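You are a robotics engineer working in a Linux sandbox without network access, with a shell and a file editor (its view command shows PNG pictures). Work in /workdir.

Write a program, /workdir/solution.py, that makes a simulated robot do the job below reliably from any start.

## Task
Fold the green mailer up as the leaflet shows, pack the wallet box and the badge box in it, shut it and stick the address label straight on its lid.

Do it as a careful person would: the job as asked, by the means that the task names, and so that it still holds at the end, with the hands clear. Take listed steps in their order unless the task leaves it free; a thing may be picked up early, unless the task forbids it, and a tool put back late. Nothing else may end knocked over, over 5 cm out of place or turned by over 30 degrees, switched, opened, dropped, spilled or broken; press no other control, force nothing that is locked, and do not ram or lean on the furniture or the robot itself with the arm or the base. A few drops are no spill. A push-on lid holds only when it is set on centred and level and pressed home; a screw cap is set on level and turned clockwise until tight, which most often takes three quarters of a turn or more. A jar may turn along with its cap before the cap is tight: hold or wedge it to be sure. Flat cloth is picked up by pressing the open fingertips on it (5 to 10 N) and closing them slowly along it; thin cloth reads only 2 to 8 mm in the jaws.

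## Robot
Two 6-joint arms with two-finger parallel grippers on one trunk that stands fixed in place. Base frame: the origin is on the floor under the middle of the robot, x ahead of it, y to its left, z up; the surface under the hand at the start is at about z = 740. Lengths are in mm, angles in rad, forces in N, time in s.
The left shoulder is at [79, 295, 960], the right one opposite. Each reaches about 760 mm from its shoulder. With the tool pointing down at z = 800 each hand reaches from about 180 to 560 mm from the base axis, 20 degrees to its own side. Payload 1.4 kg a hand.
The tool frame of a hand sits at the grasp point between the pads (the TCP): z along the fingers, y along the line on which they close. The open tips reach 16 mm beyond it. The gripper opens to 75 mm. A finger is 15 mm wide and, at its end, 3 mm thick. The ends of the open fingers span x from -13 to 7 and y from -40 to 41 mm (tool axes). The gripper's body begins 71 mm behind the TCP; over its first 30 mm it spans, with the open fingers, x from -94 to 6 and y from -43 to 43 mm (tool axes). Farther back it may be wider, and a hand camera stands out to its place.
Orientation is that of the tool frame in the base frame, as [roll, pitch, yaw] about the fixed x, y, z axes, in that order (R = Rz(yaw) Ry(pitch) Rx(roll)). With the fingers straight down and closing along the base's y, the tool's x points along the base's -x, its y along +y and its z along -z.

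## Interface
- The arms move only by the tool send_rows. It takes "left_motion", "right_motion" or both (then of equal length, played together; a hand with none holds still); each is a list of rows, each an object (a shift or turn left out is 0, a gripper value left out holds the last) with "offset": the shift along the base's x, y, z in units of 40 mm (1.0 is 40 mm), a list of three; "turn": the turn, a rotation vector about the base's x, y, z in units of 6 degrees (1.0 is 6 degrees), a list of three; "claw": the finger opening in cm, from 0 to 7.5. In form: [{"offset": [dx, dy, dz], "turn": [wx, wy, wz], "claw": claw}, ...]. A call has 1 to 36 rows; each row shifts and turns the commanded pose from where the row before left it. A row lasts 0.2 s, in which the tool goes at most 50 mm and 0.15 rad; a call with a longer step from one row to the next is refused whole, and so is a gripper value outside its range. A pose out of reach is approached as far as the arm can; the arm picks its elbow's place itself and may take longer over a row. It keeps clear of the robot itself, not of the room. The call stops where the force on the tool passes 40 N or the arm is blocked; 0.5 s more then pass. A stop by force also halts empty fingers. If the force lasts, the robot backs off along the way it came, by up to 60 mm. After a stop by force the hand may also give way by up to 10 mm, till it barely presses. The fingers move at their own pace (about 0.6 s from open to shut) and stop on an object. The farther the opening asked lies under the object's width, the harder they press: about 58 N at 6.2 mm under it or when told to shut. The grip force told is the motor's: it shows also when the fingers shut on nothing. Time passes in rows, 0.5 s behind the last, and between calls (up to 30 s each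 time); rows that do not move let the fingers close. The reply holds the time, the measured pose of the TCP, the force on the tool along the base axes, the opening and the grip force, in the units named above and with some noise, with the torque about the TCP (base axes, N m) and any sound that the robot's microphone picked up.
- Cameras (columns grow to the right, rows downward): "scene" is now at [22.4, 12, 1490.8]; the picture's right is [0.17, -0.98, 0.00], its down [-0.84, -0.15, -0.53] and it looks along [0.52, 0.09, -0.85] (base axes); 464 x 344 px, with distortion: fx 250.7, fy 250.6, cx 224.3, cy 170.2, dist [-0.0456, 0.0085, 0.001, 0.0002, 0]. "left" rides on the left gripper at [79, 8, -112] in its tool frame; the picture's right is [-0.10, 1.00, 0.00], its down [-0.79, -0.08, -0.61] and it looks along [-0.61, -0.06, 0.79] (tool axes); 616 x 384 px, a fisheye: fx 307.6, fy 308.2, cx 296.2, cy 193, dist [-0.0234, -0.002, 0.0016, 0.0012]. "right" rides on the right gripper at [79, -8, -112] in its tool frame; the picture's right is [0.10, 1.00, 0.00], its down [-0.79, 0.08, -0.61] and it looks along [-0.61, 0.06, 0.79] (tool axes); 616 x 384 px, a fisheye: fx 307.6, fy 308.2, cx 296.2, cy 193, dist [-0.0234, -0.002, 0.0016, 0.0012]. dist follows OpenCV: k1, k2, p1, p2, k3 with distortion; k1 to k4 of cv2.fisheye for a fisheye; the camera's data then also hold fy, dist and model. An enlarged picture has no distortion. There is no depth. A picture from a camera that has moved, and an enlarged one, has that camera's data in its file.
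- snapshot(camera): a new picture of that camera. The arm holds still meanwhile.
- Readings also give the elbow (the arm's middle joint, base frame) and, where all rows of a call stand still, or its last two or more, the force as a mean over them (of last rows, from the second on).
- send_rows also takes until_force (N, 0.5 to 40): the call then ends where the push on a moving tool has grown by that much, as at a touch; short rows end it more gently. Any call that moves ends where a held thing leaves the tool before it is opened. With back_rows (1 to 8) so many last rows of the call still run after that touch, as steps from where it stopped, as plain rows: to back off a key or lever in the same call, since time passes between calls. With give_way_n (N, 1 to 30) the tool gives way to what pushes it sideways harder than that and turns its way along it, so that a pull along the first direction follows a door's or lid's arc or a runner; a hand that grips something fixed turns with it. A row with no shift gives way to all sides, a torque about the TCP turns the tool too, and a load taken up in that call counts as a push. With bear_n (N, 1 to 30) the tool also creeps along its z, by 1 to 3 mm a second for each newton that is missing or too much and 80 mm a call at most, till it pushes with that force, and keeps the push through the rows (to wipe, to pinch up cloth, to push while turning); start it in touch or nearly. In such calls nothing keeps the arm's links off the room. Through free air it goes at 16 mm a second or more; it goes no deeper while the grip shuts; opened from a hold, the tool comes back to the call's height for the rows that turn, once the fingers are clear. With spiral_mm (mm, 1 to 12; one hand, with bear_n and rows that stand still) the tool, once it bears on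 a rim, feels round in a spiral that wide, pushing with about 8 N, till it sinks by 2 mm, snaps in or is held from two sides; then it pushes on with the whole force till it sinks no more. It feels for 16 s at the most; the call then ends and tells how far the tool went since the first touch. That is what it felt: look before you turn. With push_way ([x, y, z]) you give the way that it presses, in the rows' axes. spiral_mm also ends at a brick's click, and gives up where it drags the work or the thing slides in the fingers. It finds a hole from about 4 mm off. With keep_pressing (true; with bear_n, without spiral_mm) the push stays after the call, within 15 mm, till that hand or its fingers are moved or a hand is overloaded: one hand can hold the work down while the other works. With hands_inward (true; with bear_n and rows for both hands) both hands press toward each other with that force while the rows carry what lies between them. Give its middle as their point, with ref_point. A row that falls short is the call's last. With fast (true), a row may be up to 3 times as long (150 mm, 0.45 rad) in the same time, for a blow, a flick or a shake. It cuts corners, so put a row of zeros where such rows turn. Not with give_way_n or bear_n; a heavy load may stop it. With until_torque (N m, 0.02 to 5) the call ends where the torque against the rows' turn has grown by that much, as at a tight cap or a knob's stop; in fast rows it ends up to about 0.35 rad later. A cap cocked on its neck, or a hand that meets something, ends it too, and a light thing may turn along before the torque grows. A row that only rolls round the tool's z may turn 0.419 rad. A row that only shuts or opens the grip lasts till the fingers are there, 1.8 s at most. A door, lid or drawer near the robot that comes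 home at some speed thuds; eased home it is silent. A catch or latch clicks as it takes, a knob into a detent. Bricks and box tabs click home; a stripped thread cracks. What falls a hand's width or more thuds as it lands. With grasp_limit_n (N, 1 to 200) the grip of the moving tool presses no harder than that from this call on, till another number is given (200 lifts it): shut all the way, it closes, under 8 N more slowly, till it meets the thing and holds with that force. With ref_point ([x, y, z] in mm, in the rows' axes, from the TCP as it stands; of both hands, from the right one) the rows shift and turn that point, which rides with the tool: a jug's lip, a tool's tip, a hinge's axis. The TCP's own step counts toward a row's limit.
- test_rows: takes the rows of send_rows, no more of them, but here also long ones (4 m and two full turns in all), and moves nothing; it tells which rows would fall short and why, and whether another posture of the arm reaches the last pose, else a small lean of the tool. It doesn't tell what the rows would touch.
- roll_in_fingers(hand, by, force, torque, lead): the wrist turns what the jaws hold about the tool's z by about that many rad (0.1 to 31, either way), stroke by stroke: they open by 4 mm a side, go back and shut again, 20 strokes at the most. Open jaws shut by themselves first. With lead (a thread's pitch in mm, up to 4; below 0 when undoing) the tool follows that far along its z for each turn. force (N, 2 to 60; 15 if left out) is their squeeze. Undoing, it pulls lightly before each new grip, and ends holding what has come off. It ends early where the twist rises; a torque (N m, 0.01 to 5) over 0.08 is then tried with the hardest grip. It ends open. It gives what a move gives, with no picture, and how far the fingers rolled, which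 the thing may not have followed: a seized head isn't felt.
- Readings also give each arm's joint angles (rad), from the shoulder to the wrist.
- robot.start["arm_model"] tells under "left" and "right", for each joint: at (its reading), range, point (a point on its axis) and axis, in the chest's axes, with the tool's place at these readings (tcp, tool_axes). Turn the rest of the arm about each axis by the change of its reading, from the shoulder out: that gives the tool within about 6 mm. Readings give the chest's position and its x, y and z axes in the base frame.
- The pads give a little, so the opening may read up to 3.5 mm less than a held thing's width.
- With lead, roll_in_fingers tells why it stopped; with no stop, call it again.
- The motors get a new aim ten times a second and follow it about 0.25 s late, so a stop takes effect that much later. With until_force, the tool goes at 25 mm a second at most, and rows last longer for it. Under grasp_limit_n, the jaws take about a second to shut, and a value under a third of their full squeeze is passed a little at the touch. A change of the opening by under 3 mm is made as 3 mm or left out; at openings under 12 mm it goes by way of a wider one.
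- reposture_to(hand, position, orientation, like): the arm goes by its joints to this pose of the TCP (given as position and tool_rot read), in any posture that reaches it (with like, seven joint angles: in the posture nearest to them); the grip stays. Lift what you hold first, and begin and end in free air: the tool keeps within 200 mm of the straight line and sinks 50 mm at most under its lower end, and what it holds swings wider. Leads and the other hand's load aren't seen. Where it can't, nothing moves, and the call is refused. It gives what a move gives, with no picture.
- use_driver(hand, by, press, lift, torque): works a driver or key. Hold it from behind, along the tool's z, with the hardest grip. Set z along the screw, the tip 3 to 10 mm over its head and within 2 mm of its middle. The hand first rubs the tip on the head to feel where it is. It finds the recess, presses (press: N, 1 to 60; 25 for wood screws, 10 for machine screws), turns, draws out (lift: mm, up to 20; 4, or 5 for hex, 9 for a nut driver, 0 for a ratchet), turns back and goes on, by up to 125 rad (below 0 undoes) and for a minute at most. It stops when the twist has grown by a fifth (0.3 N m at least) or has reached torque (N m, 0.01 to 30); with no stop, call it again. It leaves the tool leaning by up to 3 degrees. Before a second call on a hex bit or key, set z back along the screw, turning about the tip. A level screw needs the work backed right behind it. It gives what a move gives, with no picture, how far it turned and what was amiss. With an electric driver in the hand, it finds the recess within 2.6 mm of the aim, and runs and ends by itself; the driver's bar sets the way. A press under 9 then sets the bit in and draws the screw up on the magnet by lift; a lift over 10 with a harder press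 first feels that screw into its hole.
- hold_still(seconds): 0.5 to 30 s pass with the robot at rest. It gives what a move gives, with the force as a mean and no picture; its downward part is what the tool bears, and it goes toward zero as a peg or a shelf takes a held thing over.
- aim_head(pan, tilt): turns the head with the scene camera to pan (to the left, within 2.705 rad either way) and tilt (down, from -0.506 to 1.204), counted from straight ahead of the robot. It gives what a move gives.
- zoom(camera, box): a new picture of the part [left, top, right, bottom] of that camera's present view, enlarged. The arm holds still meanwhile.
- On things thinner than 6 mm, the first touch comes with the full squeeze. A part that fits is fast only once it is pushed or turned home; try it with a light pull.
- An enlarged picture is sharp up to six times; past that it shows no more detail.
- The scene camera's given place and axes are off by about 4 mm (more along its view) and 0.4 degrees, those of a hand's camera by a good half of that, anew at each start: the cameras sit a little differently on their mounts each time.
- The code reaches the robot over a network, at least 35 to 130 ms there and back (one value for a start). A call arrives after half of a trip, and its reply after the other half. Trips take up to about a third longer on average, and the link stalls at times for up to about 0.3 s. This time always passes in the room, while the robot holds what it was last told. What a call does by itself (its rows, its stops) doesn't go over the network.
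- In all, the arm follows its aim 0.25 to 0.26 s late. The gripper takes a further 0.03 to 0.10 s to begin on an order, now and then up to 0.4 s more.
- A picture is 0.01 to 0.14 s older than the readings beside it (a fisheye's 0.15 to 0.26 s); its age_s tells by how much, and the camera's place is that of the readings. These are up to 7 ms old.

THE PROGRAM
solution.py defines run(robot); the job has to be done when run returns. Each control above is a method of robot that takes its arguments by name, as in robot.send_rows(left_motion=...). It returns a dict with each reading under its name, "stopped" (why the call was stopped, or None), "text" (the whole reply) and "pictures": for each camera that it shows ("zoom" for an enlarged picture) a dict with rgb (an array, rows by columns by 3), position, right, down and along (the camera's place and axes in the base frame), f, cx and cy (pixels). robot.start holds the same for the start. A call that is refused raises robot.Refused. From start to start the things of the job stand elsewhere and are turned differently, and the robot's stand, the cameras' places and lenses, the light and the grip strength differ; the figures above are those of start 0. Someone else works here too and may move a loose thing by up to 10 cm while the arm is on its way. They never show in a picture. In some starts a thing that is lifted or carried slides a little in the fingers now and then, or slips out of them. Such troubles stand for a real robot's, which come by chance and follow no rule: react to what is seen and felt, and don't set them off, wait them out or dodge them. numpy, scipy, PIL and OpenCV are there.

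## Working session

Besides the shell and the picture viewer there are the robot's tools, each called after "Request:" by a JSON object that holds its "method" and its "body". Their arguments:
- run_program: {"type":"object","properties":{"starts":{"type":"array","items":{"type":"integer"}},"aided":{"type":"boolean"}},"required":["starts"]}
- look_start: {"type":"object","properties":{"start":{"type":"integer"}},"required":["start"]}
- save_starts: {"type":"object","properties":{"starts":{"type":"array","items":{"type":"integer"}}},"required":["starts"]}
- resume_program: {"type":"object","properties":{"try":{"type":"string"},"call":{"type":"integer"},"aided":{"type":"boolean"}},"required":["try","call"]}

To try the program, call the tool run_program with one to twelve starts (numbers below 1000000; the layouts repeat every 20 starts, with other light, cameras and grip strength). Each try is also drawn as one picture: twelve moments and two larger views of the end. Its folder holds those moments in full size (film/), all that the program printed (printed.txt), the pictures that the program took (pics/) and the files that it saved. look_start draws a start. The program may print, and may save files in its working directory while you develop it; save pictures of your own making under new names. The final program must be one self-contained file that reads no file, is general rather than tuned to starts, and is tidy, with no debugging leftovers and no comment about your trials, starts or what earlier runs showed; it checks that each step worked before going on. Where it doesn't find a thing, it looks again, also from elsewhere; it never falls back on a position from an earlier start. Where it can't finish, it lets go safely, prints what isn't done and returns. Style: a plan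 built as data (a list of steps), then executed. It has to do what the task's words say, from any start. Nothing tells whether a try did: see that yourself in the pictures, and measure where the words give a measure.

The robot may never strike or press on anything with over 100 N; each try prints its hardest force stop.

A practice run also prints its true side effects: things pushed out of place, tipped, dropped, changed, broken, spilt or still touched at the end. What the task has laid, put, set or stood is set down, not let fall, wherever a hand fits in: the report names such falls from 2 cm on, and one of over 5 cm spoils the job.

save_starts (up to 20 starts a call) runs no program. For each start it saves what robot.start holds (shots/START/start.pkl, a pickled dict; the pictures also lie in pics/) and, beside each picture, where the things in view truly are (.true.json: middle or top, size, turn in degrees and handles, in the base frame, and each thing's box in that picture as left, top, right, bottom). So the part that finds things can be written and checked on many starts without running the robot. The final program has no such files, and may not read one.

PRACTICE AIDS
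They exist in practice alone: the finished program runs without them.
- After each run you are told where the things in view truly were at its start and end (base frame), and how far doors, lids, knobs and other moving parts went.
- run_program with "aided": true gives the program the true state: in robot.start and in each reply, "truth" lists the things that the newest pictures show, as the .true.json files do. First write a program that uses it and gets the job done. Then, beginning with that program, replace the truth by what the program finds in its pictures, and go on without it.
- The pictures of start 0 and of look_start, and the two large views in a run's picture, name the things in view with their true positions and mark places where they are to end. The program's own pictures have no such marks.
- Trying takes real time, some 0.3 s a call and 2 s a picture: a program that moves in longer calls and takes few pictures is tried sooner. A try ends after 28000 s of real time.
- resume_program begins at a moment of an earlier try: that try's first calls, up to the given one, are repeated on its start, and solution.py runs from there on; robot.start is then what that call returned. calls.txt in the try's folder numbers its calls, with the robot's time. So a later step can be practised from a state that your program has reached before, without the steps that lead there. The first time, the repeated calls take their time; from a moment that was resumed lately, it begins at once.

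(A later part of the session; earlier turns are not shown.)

Request:
{"method": "run_program", "body": {"starts": [800,802,803,805,806,808,813,815,816,817,818,819], "aided": true}}

```text
start 800: the program ran to its end; ended at 2432 s after 654 calls; force stops 0; side effects: none; picture: runs/120_start800/film.png
truly, at the start (base frame, mm): green mailer middle [420.0, 78.0, 741.0], turned -69.0 degrees; wallet box middle [583.0, 266.0, 751.0], turned -171.0 degrees; green mailer inside top [424.0, 80.0, 743.0], turned -69.0 degrees; badge box middle [429.0, 450.0, 748.0], turned -175.0 degrees; address label middle [433.0, -249.0, 815.0], turned -88.0 degrees; green mailer left wall top middle [367.0, 214.0, 741.0], turned to -0.0 degrees (shut 90.0, open 0.0); green mailer left inner wall middle [356.0, 244.0, 741.0], turned to -0.0 degrees (shut 90.0, open 0.0); green mailer left outer wall middle [379.0, 184.0, 741.0], turned to 0.0 degrees (shut 90.0, open 0.0); green mailer left front ear middle [309.0, 145.0, 741.0], turned to -0.0 degrees (shut 90.0, open 0.0); green mailer left back ear middle [457.0, 202.0, 741.0], turned to 0.0 degrees (shut 90.0, open 0.0); green mailer front wall middle [345.0, 49.0, 741.0], turned to 0.0 degrees (shut 90.0, open 0.0); label feeder middle [473.0, -247.0, 777.0], turned -88.0 degrees; green mailer back wall middle [496.0, 107.0, 741.0], turned to -0.0 degrees (shut 90.0, open 0.0); green mailer left lid wing middle [536.0, 223.0, 741.0], turned to -0.0 degrees (shut 90.0, open 0.0); green mailer lid middle [570.0, 136.0, 741.0], turned to -0.0 degrees (shut 90.0, open 0.0); green mailer right front ear middle [382.0, -46.0, 741.0], turned to -0.0 degrees (shut 90.0, open 0.0)
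truly, at the end (base frame, mm): address label middle [415.0, -21.0, 800.0], turned -99.0 degrees; label feeder middle [473.0, -247.0, 777.0], turned -88.0 degrees; hanger bar middle [475.0, -696.0, 746.0], turned 180.0 degrees; green mailer right wall top middle [406.0, -80.0, 800.0], turned to 94.1 degrees (shut 90.0, open 0.0); green mailer left wall top middle [432.0, 78.0, 800.0], turned to 93.5 degrees (shut 90.0, open 0.0)
truly, parts that move: green mailer left wall top turns from 90 (shut) to 0 (open) degrees: -0 at the start, -0.3 to 98.7 on the way, 93.5 at the end; green mailer left inner wall turns from 90 (shut) to 0 (open) degrees: -0 at the start, -0 to 100 on the way, 85.8 at the end; green mailer left outer wall turns from 90 (shut) to 0 (open) degrees: 0 at the start, -3.5 to 95.2 on the way, 89.5 at the end; green mailer left front ear turns from 90 (shut) to 0 (open) degrees: -0 at the start, -26.4 to 127 on the way, 89.4 at the end; green mailer left back ear turns from 90 (shut) to 0 (open) degrees: 0 at the start, 0 to 131.1 on the way, 89.5 at the end; green mailer front wall turns from 90 (shut) to 0 (open) degrees: 0 at the start, 0 to 133.2 on the way, 89.3 at the end; green mailer back wall turns from 90 (shut) to 0 (open) degrees: -0 at the start, -0.1 to 92.7 on the way, 91.2 at the end; green mailer left lid wing turns from 90 (shut) to 0 (open) degrees: -0 at the start, -17.2 to 157.3 on the way, 93.9 at the end
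Trying to fold the flap: the fingertip has slid off the flap.
DONE

start 802: the program ran to its end; ended at 2274 s after 658 calls; force stops 0; side effects: none; picture: runs/120_start802/film.png
truly, at the start (base frame, mm): green mailer middle [255.0, -146.0, 741.0], turned -81.0 degrees; wallet box middle [357.0, 123.0, 749.0], turned 59.0 degrees; green mailer inside top [259.0, -146.0, 743.0], turned -81.0 degrees; badge box middle [496.0, 209.0, 748.0], turned -73.0 degrees; address label middle [243.0, -499.0, 815.0], turned -51.0 degrees; green mailer right outer wall middle [273.0, -258.0, 741.0], turned to -0.0 degrees (shut 90.0, open 0.0); green mailer right wall top middle [278.0, -290.0, 741.0], turned to -0.0 degrees (shut 90.0, open 0.0); green mailer left wall top middle [231.0, -2.0, 741.0], turned to -0.0 degrees (shut 90.0, open 0.0); green mailer left inner wall middle [226.0, 29.0, 741.0], turned to -0.0 degrees (shut 90.0, open 0.0); green mailer right inner wall middle [283.0, -322.0, 741.0], turned to -0.0 degrees (shut 90.0, open 0.0); green mailer left back ear middle [317.0, -32.0, 741.0], turned to 0.0 degrees (shut 90.0, open 0.0); green mailer left outer wall middle [236.0, -35.0, 741.0], turned to -0.0 degrees (shut 90.0, open 0.0); green mailer right back ear middle [350.0, -234.0, 741.0], turned to 0.0 degrees (shut 90.0, open 0.0); green mailer right front ear middle [193.0, -260.0, 741.0], turned to -0.0 degrees (shut 90.0, open 0.0); green mailer left lid wing middle [398.0, -28.0, 741.0], turned to 0.0 degrees (shut 90.0, open 0.0); green mailer left front ear middle [160.0, -58.0, 741.0], turned to -0.0 degrees (shut 90.0, open 0.0)
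truly, at the end (base frame, mm): address label middle [410.0, -13.0, 800.0], turned -90.0 degrees; label feeder middle [274.0, -473.0, 777.0], turned -51.0 degrees; green mailer left wall top middle [409.0, 87.0, 800.0], turned to 94.0 degrees (shut 90.0, open 0.0); green mailer left outer wall middle [409.0, 91.0, 771.0], turned to 89.5 degrees (shut 90.0, open 0.0); green mailer left inner wall middle [409.0, 83.0, 771.0], turned to 85.3 degrees (shut 90.0, open 0.0); green mailer left lid wing middle [410.0, 77.0, 777.0], turned to 94.6 degrees (shut 90.0, open 0.0)
truly, parts that move: green mailer right outer wall turns from 90 (shut) to 0 (open) degrees: -0 at the start, -0.9 to 90.4 on the way, 89.6 at the end; green mailer right wall top turns from 90 (shut) to 0 (open) degrees: -0 at the start, -0.4 to 99.1 on the way, 94.1 at the end; green mailer left wall top turns from 90 (shut) to 0 (open) degrees: -0 at the start, -0.5 to 95.2 on the way, 94 at the end; green mailer left inner wall turns from 90 (shut) to 0 (open) degrees: -0 at the start, -0.5 to 99.9 on the way, 85.3 at the end; green mailer right inner wall turns from 90 (shut) to 0 (open) degrees: -0 at the start, -0.1 to 98.2 on the way, 85.2 at the end; green mailer left back ear turns from 90 (shut) to 0 (open) degrees: 0 at the start, 0 to 135.8 on the way, 89.4 at the end; green mailer left outer wall turns from 90 (shut) to 0 (open) degrees: -0 at the start, -0.7 to 90.5 on the way, 89.5 at the end; green mailer right back ear turns from 90 (shut) to 0 (open) degrees: 0 at the start, 0 to 147.1 on the way, 89.5 at the end
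Trying to fold the left back ear in: a move was cut short, with the left hand out of reach, approached as far as the arm can: row 1 (row 1: the arm wo
DONE

start 803: the program ran to its end; ended at 359 s after 192 calls; force stops 0; side effects: none; picture: runs/120_start803/film.png
truly, at the start (base frame, mm): green mailer middle [290.0, 157.0, 741.0], turned -114.0 degrees; wallet box middle [346.0, 336.0, 752.0], turned -107.0 degrees; green mailer inside top [294.0, 156.0, 743.0], turned -114.0 degrees; badge box middle [511.0, 352.0, 748.0], turned -122.0 degrees; address label middle [512.0, -269.0, 815.0], turned -122.0 degrees; green mailer left front ear middle [258.0, 283.0, 742.0], turned to -0.0 degrees (shut 90.0, open 0.0); green mailer right wall top middle [231.0, 24.0, 741.0], turned to 0.0 degrees (shut 90.0, open 0.0); green mailer left outer wall middle [335.0, 261.0, 741.0], turned to -0.0 degrees (shut 90.0, open 0.0); green mailer right back ear middle [322.0, 31.0, 741.0], turned to 0.0 degrees (shut 90.0, open 0.0); green mailer right inner wall middle [219.0, -6.0, 741.0], turned to 0.0 degrees (shut 90.0, open 0.0); green mailer right outer wall middle [245.0, 54.0, 741.0], turned to 0.0 degrees (shut 90.0, open 0.0); green mailer left wall top middle [349.0, 291.0, 741.0], turned to -0.0 degrees (shut 90.0, open 0.0); green mailer left inner wall middle [361.0, 320.0, 741.0], turned to -0.0 degrees (shut 90.0, open 0.0); green mailer front wall middle [216.0, 190.0, 742.0], turned to 0.0 degrees (shut 90.0, open 0.0); green mailer left back ear middle [404.0, 219.0, 741.0], turned to 0.0 degrees (shut 90.0, open 0.0); green mailer right lid wing middle [400.0, 7.0, 741.0], turned to 0.0 degrees (shut 90.0, open 0.0)
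truly, at the end (base frame, mm): green mailer middle [290.0, 157.0, 741.0], turned -114.0 degrees; wallet box middle [346.0, 336.0, 752.0], turned -107.0 degrees; green mailer inside top [294.0, 156.0, 743.0], turned -114.0 degrees; badge box middle [511.0, 352.0, 748.0], turned -122.0 degrees; address label middle [512.0, -269.0, 815.0], turned -122.0 degrees; green mailer left inner wall middle [361.0, 320.0, 741.0], turned to -0.0 degrees (shut 90.0, open 0.0); green mailer left front ear middle [258.0, 283.0, 742.0], turned to -0.0 degrees (shut 90.0, open 0.0); green mailer left wall top middle [349.0, 291.0, 741.0], turned to -0.0 degrees (shut 90.0, open 0.0); green mailer left outer wall middle [335.0, 261.0, 741.0], turned to -0.0 degrees (shut 90.0, open 0.0); green mailer left back ear middle [404.0, 219.0, 741.0], turned to 0.0 degrees (shut 90.0, open 0.0); hanger bar middle [375.0, -696.0, 746.0], turned 180.0 degrees; green mailer front wall middle [216.0, 190.0, 742.0], turned to 0.0 degrees (shut 90.0, open 0.0); label feeder middle [546.0, -291.0, 777.0], turned -122.0 degrees; green mailer left lid wing middle [475.0, 178.0, 741.0], turned to 0.0 degrees (shut 90.0, open 0.0); green mailer back wall middle [364.0, 125.0, 741.0], turned to -0.0 degrees (shut 90.0, open 0.0); green mailer right front ear middle [176.0, 95.0, 742.0], turned to -0.0 degrees (shut 90.0, open 0.0)
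truly, parts that move: green mailer left front ear turns from 90 (shut) to 0 (open) degrees: -0 at the start, -0 to -0 on the way, -0 at the end; green mailer right wall top turns from 90 (shut) to 0 (open) degrees: 0 at the start, 0 to 0 on the way, 0 at the end; green mailer left outer wall turns from 90 (shut) to 0 (open) degrees: -0 at the start, -0 to -0 on the way, -0 at the end; green mailer right back ear turns from 90 (shut) to 0 (open) degrees: 0 at the start, 0 to 0 on the way, 0 at the end; green mailer right inner wall turns from 90 (shut) to 0 (open) degrees: 0 at the start, 0 to 0 on the way, 0 at the end; green mailer right outer wall turns from 90 (shut) to 0 (open) degrees: 0 at the start, 0 to 0 on the way, 0 at the end; green mailer left wall top turns from 90 (shut) to 0 (open) degrees: -0 at the start, -0 to -0 on the way, -0 at the end; green mailer left inner wall turns from 90 (shut) to 0 (open) degrees: -0 at the start, -0 to -0 on the way, -0 at the end
Trying to find the things and where the hands truly are: the label isn't to be seen.
Trying to find the things and where the hands truly are: the label isn't to be seen.
Trying to find the things and where the hands truly are: the label isn't to be seen.
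Trying to find the things and where the hands truly are: the label isn't to be seen.
STOPPED 4 tries to find the things and where the hands truly are have failed

start 805: the program ran to its end; ended at 2473 s after 697 calls; force stops 0; side effects: none; picture: runs/120_start805/film.png
truly, at the start (base frame, mm): green mailer middle [334.0, 62.0, 741.0], turned -57.0 degrees; wallet box middle [323.0, 293.0, 749.0], turned 141.0 degrees; green mailer inside top [338.0, 64.0, 743.0], turned -57.0 degrees; badge box middle [627.0, 306.0, 748.0], turned -71.0 degrees; address label middle [329.0, -351.0, 815.0], turned -79.0 degrees; green mailer left outer wall middle [274.0, 158.0, 741.0], turned to -0.0 degrees (shut 90.0, open 0.0); green mailer left wall top middle [256.0, 185.0, 741.0], turned to -0.0 degrees (shut 90.0, open 0.0); green mailer right front ear middle [322.0, -67.0, 741.0], turned to -0.0 degrees (shut 90.0, open 0.0); green mailer left back ear middle [346.0, 191.0, 741.0], turned to 0.0 degrees (shut 90.0, open 0.0); green mailer left inner wall middle [239.0, 212.0, 741.0], turned to -0.0 degrees (shut 90.0, open 0.0); green mailer front wall middle [266.0, 19.0, 741.0], turned to 0.0 degrees (shut 90.0, open 0.0); green mailer left front ear middle [212.0, 106.0, 741.0], turned to -0.0 degrees (shut 90.0, open 0.0); green mailer back wall middle [403.0, 106.0, 741.0], turned to -0.0 degrees (shut 90.0, open 0.0); green mailer right outer wall middle [395.0, -33.0, 741.0], turned to -0.0 degrees (shut 90.0, open 0.0); green mailer left lid wing middle [420.0, 227.0, 741.0], turned to 0.0 degrees (shut 90.0, open 0.0); green mailer right wall top middle [413.0, -61.0, 741.0], turned to -0.0 degrees (shut 90.0, open 0.0)
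truly, at the end (base frame, mm): address label middle [412.0, -13.0, 800.0], turned -92.0 degrees; label feeder middle [386.0, -353.0, 777.0], turned -67.0 degrees; hanger bar middle [425.0, -746.0, 746.0], turned 180.0 degrees; green mailer left wall top middle [416.0, 85.0, 800.0], turned to 92.3 degrees (shut 90.0, open 0.0); green mailer right wall top middle [412.0, -76.0, 800.0], turned to 94.7 degrees (shut 90.0, open 0.0); green mailer left outer wall middle [416.0, 88.0, 771.0], turned to 89.5 degrees (shut 90.0, open 0.0); green mailer right front ear middle [383.0, -75.0, 770.0], turned to 89.4 degrees (shut 90.0, open 0.0)
truly, parts that move: green mailer left outer wall turns from 90 (shut) to 0 (open) degrees: -0 at the start, -0.1 to 90.4 on the way, 89.5 at the end; green mailer left wall top turns from 90 (shut) to 0 (open) degrees: -0 at the start, -0.6 to 97.4 on the way, 92.3 at the end; green mailer right front ear turns from 90 (shut) to 0 (open) degrees: -0 at the start, -8.6 to 143.3 on the way, 89.4 at the end; green mailer left back ear turns from 90 (shut) to 0 (open) degrees: 0 at the start, -7.3 to 134.2 on the way, 89.5 at the end; green mailer left inner wall turns from 90 (shut) to 0 (open) degrees: -0 at the start, -0.9 to 97.7 on the way, 87 at the end; green mailer front wall turns from 90 (shut) to 0 (open) degrees: 0 at the start, 0 to 140.6 on the way, 89.3 at the end; green mailer left front ear turns from 90 (shut) to 0 (open) degrees: -0 at the start, -20.7 to 129.3 on the way, 89.4 at the end; green mailer back wall turns from 90 (shut) to 0 (open) degrees: -0 at the start, -0 to 92.7 on the way, 91.1 at the end
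Trying to slide the wallet box aside: the wallet box isn't where it was.
Trying to fold the flap: the fingertip has slid off the flap.
Trying to lay the label on the lid: a move was stopped in row 6 (right hand): the held thing left the tool; the commanded pose is now the measured one
Trying to lay the label on the lid: the label isn't between the fingers.
DONE

start 806: the program ran to its end; ended at 2203 s after 594 calls; force stops 0; side effects: none; picture: runs/120_start806/film.png
truly, at the start (base frame, mm): green mailer middle [367.0, -3.0, 741.0], turned -54.0 degrees; wallet box middle [578.0, 182.0, 751.0], turned -16.0 degrees; green mailer inside top [370.0, -1.0, 743.0], turned -54.0 degrees; badge box middle [296.0, 269.0, 748.0], turned -9.0 degrees; address label middle [499.0, -291.0, 815.0], turned -106.0 degrees; green mailer right front ear middle [363.0, -133.0, 741.0], turned to -0.0 degrees (shut 90.0, open 0.0); green mailer front wall middle [302.0, -50.0, 741.0], turned to 0.0 degrees (shut 90.0, open 0.0); green mailer right outer wall middle [434.0, -94.0, 741.0], turned to -0.0 degrees (shut 90.0, open 0.0); green mailer right wall top middle [453.0, -121.0, 742.0], turned to -0.0 degrees (shut 90.0, open 0.0); green mailer left inner wall middle [263.0, 141.0, 742.0], turned to -0.0 degrees (shut 90.0, open 0.0); green mailer left wall top middle [282.0, 115.0, 742.0], turned to -0.0 degrees (shut 90.0, open 0.0); green mailer right inner wall middle [472.0, -147.0, 741.0], turned to -0.0 degrees (shut 90.0, open 0.0); green mailer left outer wall middle [301.0, 88.0, 741.0], turned to 0.0 degrees (shut 90.0, open 0.0); green mailer left back ear middle [371.0, 127.0, 741.0], turned to 0.0 degrees (shut 90.0, open 0.0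); green mailer left front ear middle [243.0, 33.0, 741.0], turned to -0.0 degrees (shut 90.0, open 0.0); green mailer right back ear middle [492.0, -39.0, 742.0], turned to -0.0 degrees (shut 90.0, open 0.0)
truly, at the end (base frame, mm): address label middle [392.0, -16.0, 800.0], turned -88.0 degrees; label feeder middle [538.0, -302.0, 777.0], turned -106.0 degrees; green mailer left wall top middle [390.0, 85.0, 800.0], turned to 94.1 degrees (shut 90.0, open 0.0); green mailer right wall top middle [394.0, -75.0, 800.0], turned to 94.7 degrees (shut 90.0, open 0.0); green mailer left outer wall middle [390.0, 88.0, 771.0], turned to 89.6 degrees (shut 90.0, open 0.0); green mailer right front ear middle [365.0, -76.0, 770.0], turned to 89.4 degrees (shut 90.0, open 0.0); green mailer left inner wall middle [391.0, 81.0, 771.0], turned to 85.2 degrees (shut 90.0, open 0.0); green mailer right outer wall middle [394.0, -79.0, 771.0], turned to 89.6 degrees (shut 90.0, open 0.0); green mailer left lid wing middle [392.0, 75.0, 777.0], turned to 95.3 degrees (shut 90.0, open 0.0); green mailer right inner wall middle [394.0, -72.0, 771.0], turned to 84.6 degrees (shut 90.0, open 0.0); hanger bar middle [425.0, -796.0, 746.0], turned 180.0 degrees
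truly, parts that move: green mailer right front ear turns from 90 (shut) to 0 (open) degrees: -0 at the start, -24.2 to 149.2 on the way, 89.4 at the end; green mailer front wall turns from 90 (shut) to 0 (open) degrees: 0 at the start, 0 to 140.7 on the way, 89.3 at the end; green mailer right outer wall turns from 90 (shut) to 0 (open) degrees: -0 at the start, -4.1 to 90.4 on the way, 89.6 at the end; green mailer right wall top turns from 90 (shut) to 0 (open) degrees: -0 at the start, -0.4 to 98.4 on the way, 94.7 at the end; green mailer left inner wall turns from 90 (shut) to 0 (open) degrees: -0 at the start, -0.8 to 106.5 on the way, 85.2 at the end; green mailer left wall top turns from 90 (shut) to 0 (open) degrees: -0 at the start, -0.4 to 97.8 on the way, 94.1 at the end; green mailer right inner wall turns from 90 (shut) to 0 (open) degrees: -0 at the start, -0 to 100.7 on the way, 84.6 at the end; green mailer left outer wall turns from 90 (shut) to 0 (open) degrees: 0 at the start, -1 to 92.4 on the way, 89.6 at the end
DONE

start 808: the program ran to its end; ended at 2128 s after 594 calls; force stops 0; side effects: none; picture: runs/120_start808/film.png
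truly, at the start (base frame, mm): green mailer middle [450.0, 162.0, 741.0], turned -56.0 degrees; wallet box middle [477.0, 414.0, 749.0], turned 73.0 degrees; green mailer inside top [453.0, 164.0, 743.0], turned -56.0 degrees; badge box middle [601.0, 297.0, 751.0], turned 120.0 degrees; address label middle [551.0, -137.0, 815.0], turned -67.0 degrees; green mailer left inner wall middle [350.0, 310.0, 741.0], turned to 0.0 degrees (shut 90.0, open 0.0); green mailer left wall top middle [368.0, 283.0, 741.0], turned to 0.0 degrees (shut 90.0, open 0.0); green mailer left front ear middle [326.0, 203.0, 741.0], turned to -0.0 degrees (shut 90.0, open 0.0); green mailer front wall middle [383.0, 117.0, 742.0], turned to -0.0 degrees (shut 90.0, open 0.0); green mailer left outer wall middle [387.0, 256.0, 741.0], turned to 0.0 degrees (shut 90.0, open 0.0); green mailer right front ear middle [441.0, 33.0, 742.0], turned to -0.0 degrees (shut 90.0, open 0.0); green mailer left back ear middle [458.0, 292.0, 741.0], turned to 0.0 degrees (shut 90.0, open 0.0); green mailer right outer wall middle [513.0, 69.0, 741.0], turned to -0.0 degrees (shut 90.0, open 0.0); green mailer right wall top middle [531.0, 41.0, 741.0], turned to -0.0 degrees (shut 90.0, open 0.0); green mailer back wall middle [517.0, 208.0, 741.0], turned to -0.0 degrees (shut 90.0, open 0.0); green mailer right inner wall middle [549.0, 15.0, 741.0], turned to -0.0 degrees (shut 90.0, open 0.0)
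truly, at the end (base frame, mm): address label middle [382.0, -20.0, 800.0], turned -92.0 degrees; hanger bar middle [475.0, -646.0, 746.0], turned 180.0 degrees; green mailer left wall top middle [389.0, 81.0, 800.0], turned to 93.4 degrees (shut 90.0, open 0.0); green mailer right wall top middle [386.0, -79.0, 800.0], turned to 94.1 degrees (shut 90.0, open 0.0); green mailer left outer wall middle [389.0, 84.0, 771.0], turned to 89.5 degrees (shut 90.0, open 0.0); green mailer right outer wall middle [386.0, -83.0, 771.0], turned to 89.6 degrees (shut 90.0, open 0.0); green mailer left inner wall middle [389.0, 77.0, 771.0], turned to 85.9 degrees (shut 90.0, open 0.0)
truly, parts that move: green mailer left inner wall turns from 90 (shut) to 0 (open) degrees: 0 at the start, -0.6 to 108.1 on the way, 85.9 at the end; green mailer left wall top turns from 90 (shut) to 0 (open) degrees: 0 at the start, -0.5 to 98 on the way, 93.4 at the end; green mailer left front ear turns from 90 (shut) to 0 (open) degrees: -0 at the start, -18.3 to 128.9 on the way, 89.4 at the end; green mailer front wall turns from 90 (shut) to 0 (open) degrees: -0 at the start, -0 to 141.1 on the way, 89.3 at the end; green mailer left outer wall turns from 90 (shut) to 0 (open) degrees: 0 at the start, -0.1 to 90.4 on the way, 89.5 at the end; green mailer right front ear turns from 90 (shut) to 0 (open) degrees: -0 at the start, -19.4 to 139.7 on the way, 89.4 at the end; green mailer left back ear turns from 90 (shut) to 0 (open) degrees: 0 at the start, -0.7 to 135.1 on the way, 89.5 at the end; green mailer right outer wall turns from 90 (shut) to 0 (open) degrees: -0 at the start, -0.2 to 90.4 on the way, 89.6 at the end
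DONE

start 813: the program ran to its end; ended at 2368 s after 689 calls; force stops 0; side effects: none; picture: runs/120_start813/film.png
truly, at the start (base frame, mm): green mailer middle [303.0, -37.0, 741.0], turned -111.0 degrees; wallet box middle [372.0, 220.0, 749.0], turned -3.0 degrees; green mailer inside top [306.0, -38.0, 743.0], turned -111.0 degrees; badge box middle [234.0, 401.0, 748.0], turned -9.0 degrees; address label middle [316.0, -344.0, 815.0], turned -80.0 degrees; green mailer left inner wall middle [367.0, 129.0, 741.0], turned to -0.0 degrees (shut 90.0, open 0.0); green mailer left wall top middle [355.0, 99.0, 741.0], turned to -0.0 degrees (shut 90.0, open 0.0); green mailer left outer wall middle [343.0, 68.0, 741.0], turned to -0.0 degrees (shut 90.0, open 0.0); green mailer front wall middle [227.0, -8.0, 741.0], turned to 0.0 degrees (shut 90.0, open 0.0); green mailer left front ear middle [265.0, 87.0, 741.0], turned to -0.0 degrees (shut 90.0, open 0.0); green mailer right front ear middle [191.0, -104.0, 741.0], turned to -0.0 degrees (shut 90.0, open 0.0); green mailer right outer wall middle [262.0, -142.0, 741.0], turned to -0.0 degrees (shut 90.0, open 0.0); green mailer left back ear middle [414.0, 30.0, 741.0], turned to 0.0 degrees (shut 90.0, open 0.0); green mailer back wall middle [378.0, -66.0, 741.0], turned to -0.0 degrees (shut 90.0, open 0.0); green mailer right wall top middle [250.0, -173.0, 741.0], turned to -0.0 degrees (shut 90.0, open 0.0); green mailer right back ear middle [340.0, -161.0, 741.0], turned to 0.0 degrees (shut 90.0, open 0.0)
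truly, at the end (base frame, mm): address label middle [418.0, -14.0, 801.0], turned -89.0 degrees; label feeder middle [355.0, -336.0, 777.0], turned -81.0 degrees; hanger bar middle [325.0, -746.0, 746.0], turned 180.0 degrees; green mailer left wall top middle [409.0, 90.0, 800.0], turned to 94.1 degrees (shut 90.0, open 0.0); green mailer left outer wall middle [409.0, 93.0, 771.0], turned to 89.6 degrees (shut 90.0, open 0.0); green mailer left inner wall middle [409.0, 86.0, 771.0], turned to 85.2 degrees (shut 90.0, open 0.0)
truly, parts that move: green mailer left inner wall turns from 90 (shut) to 0 (open) degrees: -0 at the start, -1 to 99.4 on the way, 85.2 at the end; green mailer left wall top turns from 90 (shut) to 0 (open) degrees: -0 at the start, -0.4 to 98.5 on the way, 94.1 at the end; green mailer left outer wall turns from 90 (shut) to 0 (open) degrees: -0 at the start, -0.3 to 91.4 on the way, 89.6 at the end; green mailer front wall turns from 90 (shut) to 0 (open) degrees: 0 at the start, 0 to 140.5 on the way, 89.3 at the end; green mailer left front ear turns from 90 (shut) to 0 (open) degrees: -0 at the start, -29.2 to 132.8 on the way, 89.4 at the end; green mailer right front ear turns from 90 (shut) to 0 (open) degrees: -0 at the start, -8.2 to 141 on the way, 89.4 at the end; green mailer right outer wall turns from 90 (shut) to 0 (open) degrees: -0 at the start, -2.9 to 90.4 on the way, 89.6 at the end; green mailer left back ear turns from 90 (shut) to 0 (open) degrees: 0 at the start, -6.5 to 128.9 on the way, 89.5 at the end
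Trying to crease the left wing: a move was stopped in row 9 (right hand): the arm was blocked (hand on something outside); the commanded pose is now t
Trying to fold the left wing: a move was stopped in row 12 (right hand): the arm was blocked (hand on something outside); the commanded pose is now th
DONE

start 815: the program ran to its end; ended at 1986 s after 533 calls; force stops 0; side effects: none; picture: runs/120_start815/film.png
truly, at the start (base frame, mm): green mailer middle [342.0, -30.0, 741.0], turned -109.0 degrees; wallet box middle [243.0, 250.0, 749.0], turned -151.0 degrees; green mailer inside top [346.0, -32.0, 743.0], turned -109.0 degrees; badge box middle [469.0, 300.0, 748.0], turned 67.0 degrees; address label middle [389.0, -404.0, 815.0], turned -69.0 degrees; green mailer left front ear middle [300.0, 92.0, 741.0], turned to -0.0 degrees (shut 90.0, open 0.0); green mailer left wall top middle [389.0, 108.0, 741.0], turned to -0.0 degrees (shut 90.0, open 0.0); green mailer left outer wall middle [378.0, 77.0, 741.0], turned to -0.0 degrees (shut 90.0, open 0.0); green mailer left inner wall middle [399.0, 138.0, 741.0], turned to -0.0 degrees (shut 90.0, open 0.0); green mailer right outer wall middle [306.0, -137.0, 741.0], turned to -0.0 degrees (shut 90.0, open 0.0); green mailer front wall middle [266.0, -5.0, 741.0], turned to 0.0 degrees (shut 90.0, open 0.0); green mailer right wall top middle [296.0, -169.0, 741.0], turned to -0.0 degrees (shut 90.0, open 0.0); green mailer right back ear middle [385.0, -153.0, 741.0], turned to 0.0 degrees (shut 90.0, open 0.0); green mailer right front ear middle [234.0, -102.0, 741.0], turned to -0.0 degrees (shut 90.0, open 0.0); green mailer right inner wall middle [285.0, -199.0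, 741.0], turned to -0.0 degrees (shut 90.0, open 0.0); green mailer left back ear middle [450.0, 41.0, 741.0], turned to 0.0 degrees (shut 90.0, open 0.0)
truly, at the end (base frame, mm): address label middle [401.0, 90.0, 800.0], turned -88.0 degrees; label feeder middle [427.0, -390.0, 777.0], turned -69.0 degrees; green mailer left wall top middle [391.0, 190.0, 800.0], turned to 94.1 degrees (shut 90.0, open 0.0); green mailer left outer wall middle [391.0, 193.0, 771.0], turned to 89.5 degrees (shut 90.0, open 0.0); green mailer left inner wall middle [392.0, 186.0, 771.0], turned to 85.1 degrees (shut 90.0, open 0.0); green mailer left lid wing middle [393.0, 180.0, 777.0], turned to 94.5 degrees (shut 90.0, open 0.0); green mailer lid middle [400.0, 110.0, 798.0], turned to 91.3 degrees (shut 90.0, open 0.0); green mailer front wall middle [348.0, 105.0, 771.0], turned to 89.2 degrees (shut 90.0, open 0.0); green mailer tuck flap middle [351.0, 105.0, 770.0], turned to 88.3 degrees (shut 90.0, open 0.0); green mailer back wall middle [450.0, 115.0, 771.0], turned to 91.2 degrees (shut 90.0, open 0.0); hanger bar middle [375.0, -796.0, 746.0], turned 180.0 degrees
truly, parts that move: green mailer left front ear turns from 90 (shut) to 0 (open) degrees: -0 at the start, -7.4 to 131.3 on the way, 89.4 at the end; green mailer left wall top turns from 90 (shut) to 0 (open) degrees: -0 at the start, -0.7 to 98 on the way, 94.1 at the end; green mailer left outer wall turns from 90 (shut) to 0 (open) degrees: -0 at the start, -5 to 91.8 on the way, 89.5 at the end; green mailer left inner wall turns from 90 (shut) to 0 (open) degrees: -0 at the start, -0.3 to 104.6 on the way, 85.1 at the end; green mailer right outer wall turns from 90 (shut) to 0 (open) degrees: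 -0 at the start, -0.2 to 90.4 on the way, 89.6 at the end; green mailer front wall turns from 90 (shut) to 0 (open) degrees: 0 at the start, 0 to 139 on the way, 89.2 at the end; green mailer right wall top turns from 90 (shut) to 0 (open) degrees: -0 at the start, -0.6 to 98.5 on the way, 94.7 at the end; green mailer right back ear turns from 90 (shut) to 0 (open) degrees: 0 at the start, -4.7 to 146.1 on the way, 89.5 at the end
DONE

start 816: the program ran to its end; ended at 2181 s after 610 calls; force stops 0; side effects: none; picture: runs/120_start816/film.png
truly, at the start (base frame, mm): green mailer middle [437.0, 49.0, 742.0], turned -114.0 degrees; wallet box middle [462.0, 264.0, 751.0], turned -164.0 degrees; green mailer inside top [441.0, 47.0, 743.0], turned -114.0 degrees; badge box middle [647.0, 156.0, 748.0], turned 110.0 degrees; address label middle [406.0, -373.0, 815.0], turned -111.0 degrees; green mailer right inner wall middle [365.0, -114.0, 742.0], turned to -0.0 degrees (shut 90.0, open 0.0); green mailer right wall top middle [378.0, -85.0, 742.0], turned to -0.0 degrees (shut 90.0, open 0.0); green mailer right outer wall middle [391.0, -55.0, 742.0], turned to -0.0 degrees (shut 90.0, open 0.0); green mailer right front ear middle [323.0, -13.0, 742.0], turned to 0.0 degrees (shut 90.0, open 0.0); green mailer right back ear middle [469.0, -77.0, 742.0], turned to -0.0 degrees (shut 90.0, open 0.0); green mailer front wall middle [363.0, 81.0, 742.0], turned to 0.0 degrees (shut 90.0, open 0.0); green mailer right lid wing middle [546.0, -101.0, 742.0], turned to 0.0 degrees (shut 90.0, open 0.0); green mailer back wall middle [511.0, 16.0, 742.0], turned to -0.0 degrees (shut 90.0, open 0.0); label feeder middle [444.0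, -388.0, 777.0], turned -111.0 degrees; green mailer lid middle [584.0, -16.0, 742.0], turned to 0.0 degrees (shut 90.0, open 0.0); green mailer left front ear middle [405.0, 175.0, 742.0], turned to -0.0 degrees (shut 90.0, open 0.0)
truly, at the end (base frame, mm): address label middle [419.0, 84.0, 800.0], turned -80.0 degrees; label feeder middle [448.0, -381.0, 777.0], turned -114.0 degrees; green mailer left wall top middle [397.0, 185.0, 800.0], turned to 93.9 degrees (shut 90.0, open 0.0); green mailer left outer wall middle [397.0, 188.0, 771.0], turned to 89.5 degrees (shut 90.0, open 0.0); green mailer left inner wall middle [398.0, 181.0, 771.0], turned to 85.4 degrees (shut 90.0, open 0.0); green mailer left lid wing middle [400.0, 176.0, 777.0], turned to 93.1 degrees (shut 90.0, open 0.0); green mailer lid middle [409.0, 106.0, 798.0], turned to 91.2 degrees (shut 90.0, open 0.0); green mailer front wall middle [358.0, 98.0, 771.0], turned to 89.2 degrees (shut 90.0, open 0.0); green mailer tuck flap middle [361.0, 98.0, 770.0], turned to 88.4 degrees (shut 90.0, open 0.0); green mailer back wall middle [459.0, 113.0, 771.0], turned to 91.2 degrees (shut 90.0, open 0.0)
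truly, parts that move: green mailer right inner wall turns from 90 (shut) to 0 (open) degrees: -0 at the start, -0.5 to 99.2 on the way, 84.6 at the end; green mailer right wall top turns from 90 (shut) to 0 (open) degrees: -0 at the start, -2.9 to 98.3 on the way, 94.7 at the end; green mailer right outer wall turns from 90 (shut) to 0 (open) degrees: -0 at the start, -0.6 to 90.4 on the way, 89.6 at the end; green mailer right front ear turns from 90 (shut) to 0 (open) degrees: 0 at the start, -20.9 to 141.3 on the way, 89.4 at the end; green mailer right back ear turns from 90 (shut) to 0 (open) degrees: -0 at the start, -5.7 to 152.5 on the way, 89.5 at the end; green mailer front wall turns from 90 (shut) to 0 (open) degrees: 0 at the start, 0 to 141 on the way, 89.2 at the end; green mailer right lid wing turns from 90 (shut) to 0 (open) degrees: 0 at the start, -1.5 to 157.7 on the way, 94.2 at the end; green mailer back wall turns from 90 (shut) to 0 (open) degrees: -0 at the start, -0.1 to 92.8 on the way, 91.2 at the end
Trying to slide the wallet box aside: the wallet box isn't where it was.
Trying to bend the lid down: a wing stands on its side wall.
DONE

start 817: the program ran to its end; ended at 1959 s after 478 calls; force stops 2, the hardest at 40 N; side effects: none; picture: runs/120_start817/film.png
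truly, at the start (base frame, mm): green mailer middle [338.0, -30.0, 742.0], turned -52.0 degrees; wallet box middle [487.0, 214.0, 751.0], turned -63.0 degrees; green mailer inside top [341.0, -28.0, 743.0], turned -52.0 degrees; badge box middle [380.0, 363.0, 748.0], turned 32.0 degrees; address label middle [489.0, -280.0, 815.0], turned -124.0 degrees; green mailer front wall middle [274.0, -80.0, 741.0], turned to 0.0 degrees (shut 90.0, open 0.0); green mailer right front ear middle [337.0, -160.0, 742.0], turned to -0.0 degrees (shut 90.0, open 0.0); green mailer left back ear middle [339.0, 99.0, 742.0], turned to 0.0 degrees (shut 90.0, open 0.0); green mailer left inner wall middle [229.0, 111.0, 742.0], turned to -0.0 degrees (shut 90.0, open 0.0); green mailer left wall top middle [249.0, 85.0, 742.0], turned to -0.0 degrees (shut 90.0, open 0.0); green mailer right outer wall middle [407.0, -120.0, 742.0], turned to -0.0 degrees (shut 90.0, open 0.0); green mailer left outer wall middle [269.0, 59.0, 741.0], turned to 0.0 degrees (shut 90.0, open 0.0); green mailer right wall top middle [427.0, -146.0, 742.0], turned to -0.0 degrees (shut 90.0, open 0.0); green mailer left lid wing middle [408.0, 142.0, 741.0], turned to 0.0 degrees (shut 90.0, open 0.0); green mailer back wall middle [402.0, 19.0, 742.0], turned to 0.0 degrees (shut 90.0, open 0.0); green mailer left front ear middle [212.0, 2.0, 741.0], turned to 0.0 degrees (shut 90.0, open 0.0)
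truly, at the end (base frame, mm): green mailer middle [407.0, 96.0, 787.0], turned -63.0 degrees; wallet box middle [481.0, 441.0, 749.0], turned -63.0 degrees; green mailer inside top [410.0, 97.0, 784.0], turned -63.0 degrees; badge box middle [366.0, 396.0, 748.0], turned 31.0 degrees; address label middle [489.0, -280.0, 815.0], turned -124.0 degrees; green mailer left wall top middle [356.0, 229.0, 794.0], turned to 53.6 degrees (shut 90.0, open 0.0); green mailer left inner wall middle [383.0, 223.0, 806.0], turned to 64.2 degrees (shut 90.0, open 0.0); green mailer left outer wall middle [362.0, 198.0, 790.0], turned to 12.7 degrees (shut 90.0, open 0.0); green mailer left front ear middle [382.0, 169.0, 840.0], turned to 98.0 degrees (shut 90.0, open 0.0); label feeder middle [523.0, -303.0, 777.0], turned -124.0 degrees; green mailer left back ear middle [416.0, 190.0, 765.0], turned to 88.9 degrees (shut 90.0, open 0.0); green mailer left lid wing middle [484.0, 239.0, 744.0], turned to -5.1 degrees (shut 90.0, open 0.0); green mailer front wall middle [403.0, 93.0, 855.0], turned to 67.6 degrees (shut 90.0, open 0.0); hanger bar middle [425.0, -746.0, 746.0], turned 180.0 degrees
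truly, parts that move: green mailer front wall turns from 90 (shut) to 0 (open) degrees: 0 at the start, 0 to 138.8 on the way, 67.6 at the end; green mailer right front ear turns from 90 (shut) to 0 (open) degrees: -0 at the start, -5.6 to 126.8 on the way, 60.3 at the end; green mailer left back ear turns from 90 (shut) to 0 (open) degrees: 0 at the start, -4.9 to 152.9 on the way, 88.9 at the end; green mailer left inner wall turns from 90 (shut) to 0 (open) degrees: -0 at the start, -0.9 to 106.8 on the way, 64.2 at the end; green mailer left wall top turns from 90 (shut) to 0 (open) degrees: -0 at the start, -0 to 102.8 on the way, 53.6 at the end; green mailer right outer wall turns from 90 (shut) to 0 (open) degrees: -0 at the start, -4 to 0.9 on the way, 0 at the end; green mailer left outer wall turns from 90 (shut) to 0 (open) degrees: 0 at the start, -0.9 to 94.2 on the way, 12.7 at the end; green mailer right wall top turns from 90 (shut) to 0 (open) degrees: -0 at the start, -0.6 to 5.2 on the way, -0.3 at the end
Trying to close the left side: a move was stopped in row 3 (left hand): the force on the tool passed its limit at 40 N (the readings are from after th
Trying to close the left side: a move was stopped in row 14 (left hand): the force on the tool passed its limit at 40 N (the readings are from after t
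STOPPED the green mailer isn't to be seen

start 818: the program ran to its end; ended at 2260 s after 615 calls; force stops 0; side effects: none; picture: runs/120_start818/film.png
truly, at the start (base frame, mm): green mailer middle [297.0, 59.0, 741.0], turned -92.0 degrees; wallet box middle [376.0, 331.0, 749.0], turned 87.0 degrees; green mailer inside top [301.0, 59.0, 743.0], turned -92.0 degrees; badge box middle [504.0, 321.0, 748.0], turned 59.0 degrees; address label middle [407.0, -346.0, 815.0], turned -126.0 degrees; green mailer right outer wall middle [293.0, -54.0, 741.0], turned to -0.0 degrees (shut 90.0, open 0.0); green mailer left wall top middle [301.0, 205.0, 741.0], turned to -0.0 degrees (shut 90.0, open 0.0); green mailer right wall top middle [292.0, -87.0, 741.0], turned to -0.0 degrees (shut 90.0, open 0.0); green mailer left inner wall middle [302.0, 237.0, 741.0], turned to -0.0 degrees (shut 90.0, open 0.0); green mailer left outer wall middle [300.0, 172.0, 741.0], turned to -0.0 degrees (shut 90.0, open 0.0); green mailer right front ear middle [214.0, -41.0, 741.0], turned to -0.0 degrees (shut 90.0, open 0.0); green mailer left back ear middle [379.0, 159.0, 741.0], turned to 0.0 degrees (shut 90.0, open 0.0); green mailer right inner wall middle [291.0, -119.0, 741.0], turned to -0.0 degrees (shut 90.0, open 0.0); green mailer right back ear middle [373.0, -46.0, 741.0], turned to 0.0 degrees (shut 90.0, open 0.0); green mailer front wall middle [216.0, 62.0, 741.0], turned to 0.0 degrees (shut 90.0, open 0.0); green mailer left front ear middle [220.0, 164.0, 741.0], turned to -0.0 degrees (shut 90.0, open 0.0)
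truly, at the end (base frame, mm): address label middle [401.0, 67.0, 800.0], turned -90.0 degrees; label feeder middle [440.0, -370.0, 777.0], turned -126.0 degrees; green mailer left wall top middle [396.0, 167.0, 800.0], turned to 94.1 degrees (shut 90.0, open 0.0); green mailer left outer wall middle [395.0, 171.0, 771.0], turned to 89.5 degrees (shut 90.0, open 0.0); green mailer left inner wall middle [396.0, 163.0, 771.0], turned to 85.2 degrees (shut 90.0, open 0.0); green mailer left lid wing middle [397.0, 157.0, 777.0], turned to 94.5 degrees (shut 90.0, open 0.0); hanger bar middle [375.0, -746.0, 746.0], turned 180.0 degrees; green mailer front wall middle [345.0, 86.0, 771.0], turned to 89.3 degrees (shut 90.0, open 0.0); green mailer lid middle [397.0, 87.0, 798.0], turned to 91.3 degrees (shut 90.0, open 0.0); green mailer tuck flap middle [348.0, 86.0, 770.0], turned to 88.3 degrees (shut 90.0, open 0.0)
truly, parts that move: green mailer right outer wall turns from 90 (shut) to 0 (open) degrees: -0 at the start, -2 to 90.4 on the way, 89.6 at the end; green mailer left wall top turns from 90 (shut) to 0 (open) degrees: -0 at the start, -0.6 to 97.9 on the way, 94.1 at the end; green mailer right wall top turns from 90 (shut) to 0 (open) degrees: -0 at the start, -0.6 to 98.4 on the way, 94.6 at the end; green mailer left inner wall turns from 90 (shut) to 0 (open) degrees: -0 at the start, -0.8 to 102.5 on the way, 85.2 at the end; green mailer left outer wall turns from 90 (shut) to 0 (open) degrees: -0 at the start, -0.1 to 92.9 on the way, 89.5 at the end; green mailer right front ear turns from 90 (shut) to 0 (open) degrees: -0 at the start, -29.6 to 142.2 on the way, 89.4 at the end; green mailer left back ear turns from 90 (shut) to 0 (open) degrees: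 0 at the start, -4.1 to 125.3 on the way, 89.5 at the end; green mailer right inner wall turns from 90 (shut) to 0 (open) degrees: -0 at the start, -0.2 to 108.3 on the way, 84.7 at the end
DONE

start 819: the program ran to its end; ended at 2578 s after 718 calls; force stops 0; side effects: none; picture: runs/120_start819/film.png
truly, at the start (base frame, mm): green mailer middle [259.0, 60.0, 741.0], turned -118.0 degrees; wallet box middle [283.0, 255.0, 751.0], turned -180.0 degrees; green mailer inside top [263.0, 59.0, 743.0], turned -118.0 degrees; badge box middle [442.0, 365.0, 748.0], turned 154.0 degrees; address label middle [399.0, -271.0, 815.0], turned -119.0 degrees; green mailer right back ear middle [282.0, -67.0, 741.0], turned to 0.0 degrees (shut 90.0, open 0.0); green mailer right outer wall middle [207.0, -40.0, 741.0], turned to 0.0 degrees (shut 90.0, open 0.0); green mailer back wall middle [331.0, 23.0, 741.0], turned to -0.0 degrees (shut 90.0, open 0.0); green mailer right wall top middle [191.0, -69.0, 741.0], turned to 0.0 degrees (shut 90.0, open 0.0); green mailer right lid wing middle [358.0, -97.0, 741.0], turned to 0.0 degrees (shut 90.0, open 0.0); green mailer right inner wall middle [177.0, -97.0, 741.0], turned to 0.0 degrees (shut 90.0, open 0.0); green mailer lid middle [401.0, -14.0, 741.0], turned to -0.0 degrees (shut 90.0, open 0.0); green mailer right front ear middle [141.0, 7.0, 742.0], turned to -0.0 degrees (shut 90.0, open 0.0); green mailer front wall middle [188.0, 98.0, 742.0], turned to 0.0 degrees (shut 90.0, open 0.0); green mailer left back ear middle [377.0, 114.0, 742.0], turned to 0.0 degrees (shut 90.0, open 0.0); green mailer left outer wall middle [312.0, 160.0, 741.0], turned to -0.0 degrees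 (shut 90.0, open 0.0)
truly, at the end (base frame, mm): address label middle [424.0, -10.0, 800.0], turned -88.0 degrees; label feeder middle [434.0, -289.0, 777.0], turned -120.0 degrees; green mailer left wall top middle [422.0, 94.0, 800.0], turned to 93.0 degrees (shut 90.0, open 0.0); green mailer left outer wall middle [422.0, 97.0, 771.0], turned to 89.5 degrees (shut 90.0, open 0.0); hanger bar middle [375.0, -796.0, 746.0], turned 180.0 degrees; green mailer left inner wall middle [422.0, 90.0, 771.0], turned to 86.3 degrees (shut 90.0, open 0.0); green mailer left lid wing middle [423.0, 84.0, 777.0], turned to 95.3 degrees (shut 90.0, open 0.0); green mailer right wall top middle [423.0, -66.0, 800.0], turned to 94.6 degrees (shut 90.0, open 0.0)
truly, parts that move: green mailer right back ear turns from 90 (shut) to 0 (open) degrees: 0 at the start, -6.1 to 143.3 on the way, 89.5 at the end; green mailer right outer wall turns from 90 (shut) to 0 (open) degrees: 0 at the start, -2.4 to 90.4 on the way, 89.6 at the end; green mailer back wall turns from 90 (shut) to 0 (open) degrees: -0 at the start, -0.1 to 92.8 on the way, 91.2 at the end; green mailer right wall top turns from 90 (shut) to 0 (open) degrees: 0 at the start, -1.8 to 98.8 on the way, 94.6 at the end; green mailer right lid wing turns from 90 (shut) to 0 (open) degrees: 0 at the start, -19.6 to 161.8 on the way, 96.5 at the end; green mailer right inner wall turns from 90 (shut) to 0 (open) degrees: 0 at the start, 0 to 99.2 on the way, 84.6 at the end; green mailer lid turns from 90 (shut) to 0 (open) degrees: -0 at the start, -4 to 91.5 on the way, 91.2 at the end; green mailer right front ear turns from 90 (shut) to 0 (open) degrees: -0 at the start, -28 to 143.4 on the way, 89.4 at the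 end
Trying to pack the wallet box: a move was stopped in row 23 (left hand): the held thing left the tool; the commanded pose is now the measured one.
Trying to pack the wallet box: the wallet box isn't between the fingers.
Trying to fold the flap: the fingertip has slid off the flap.
DONE
```

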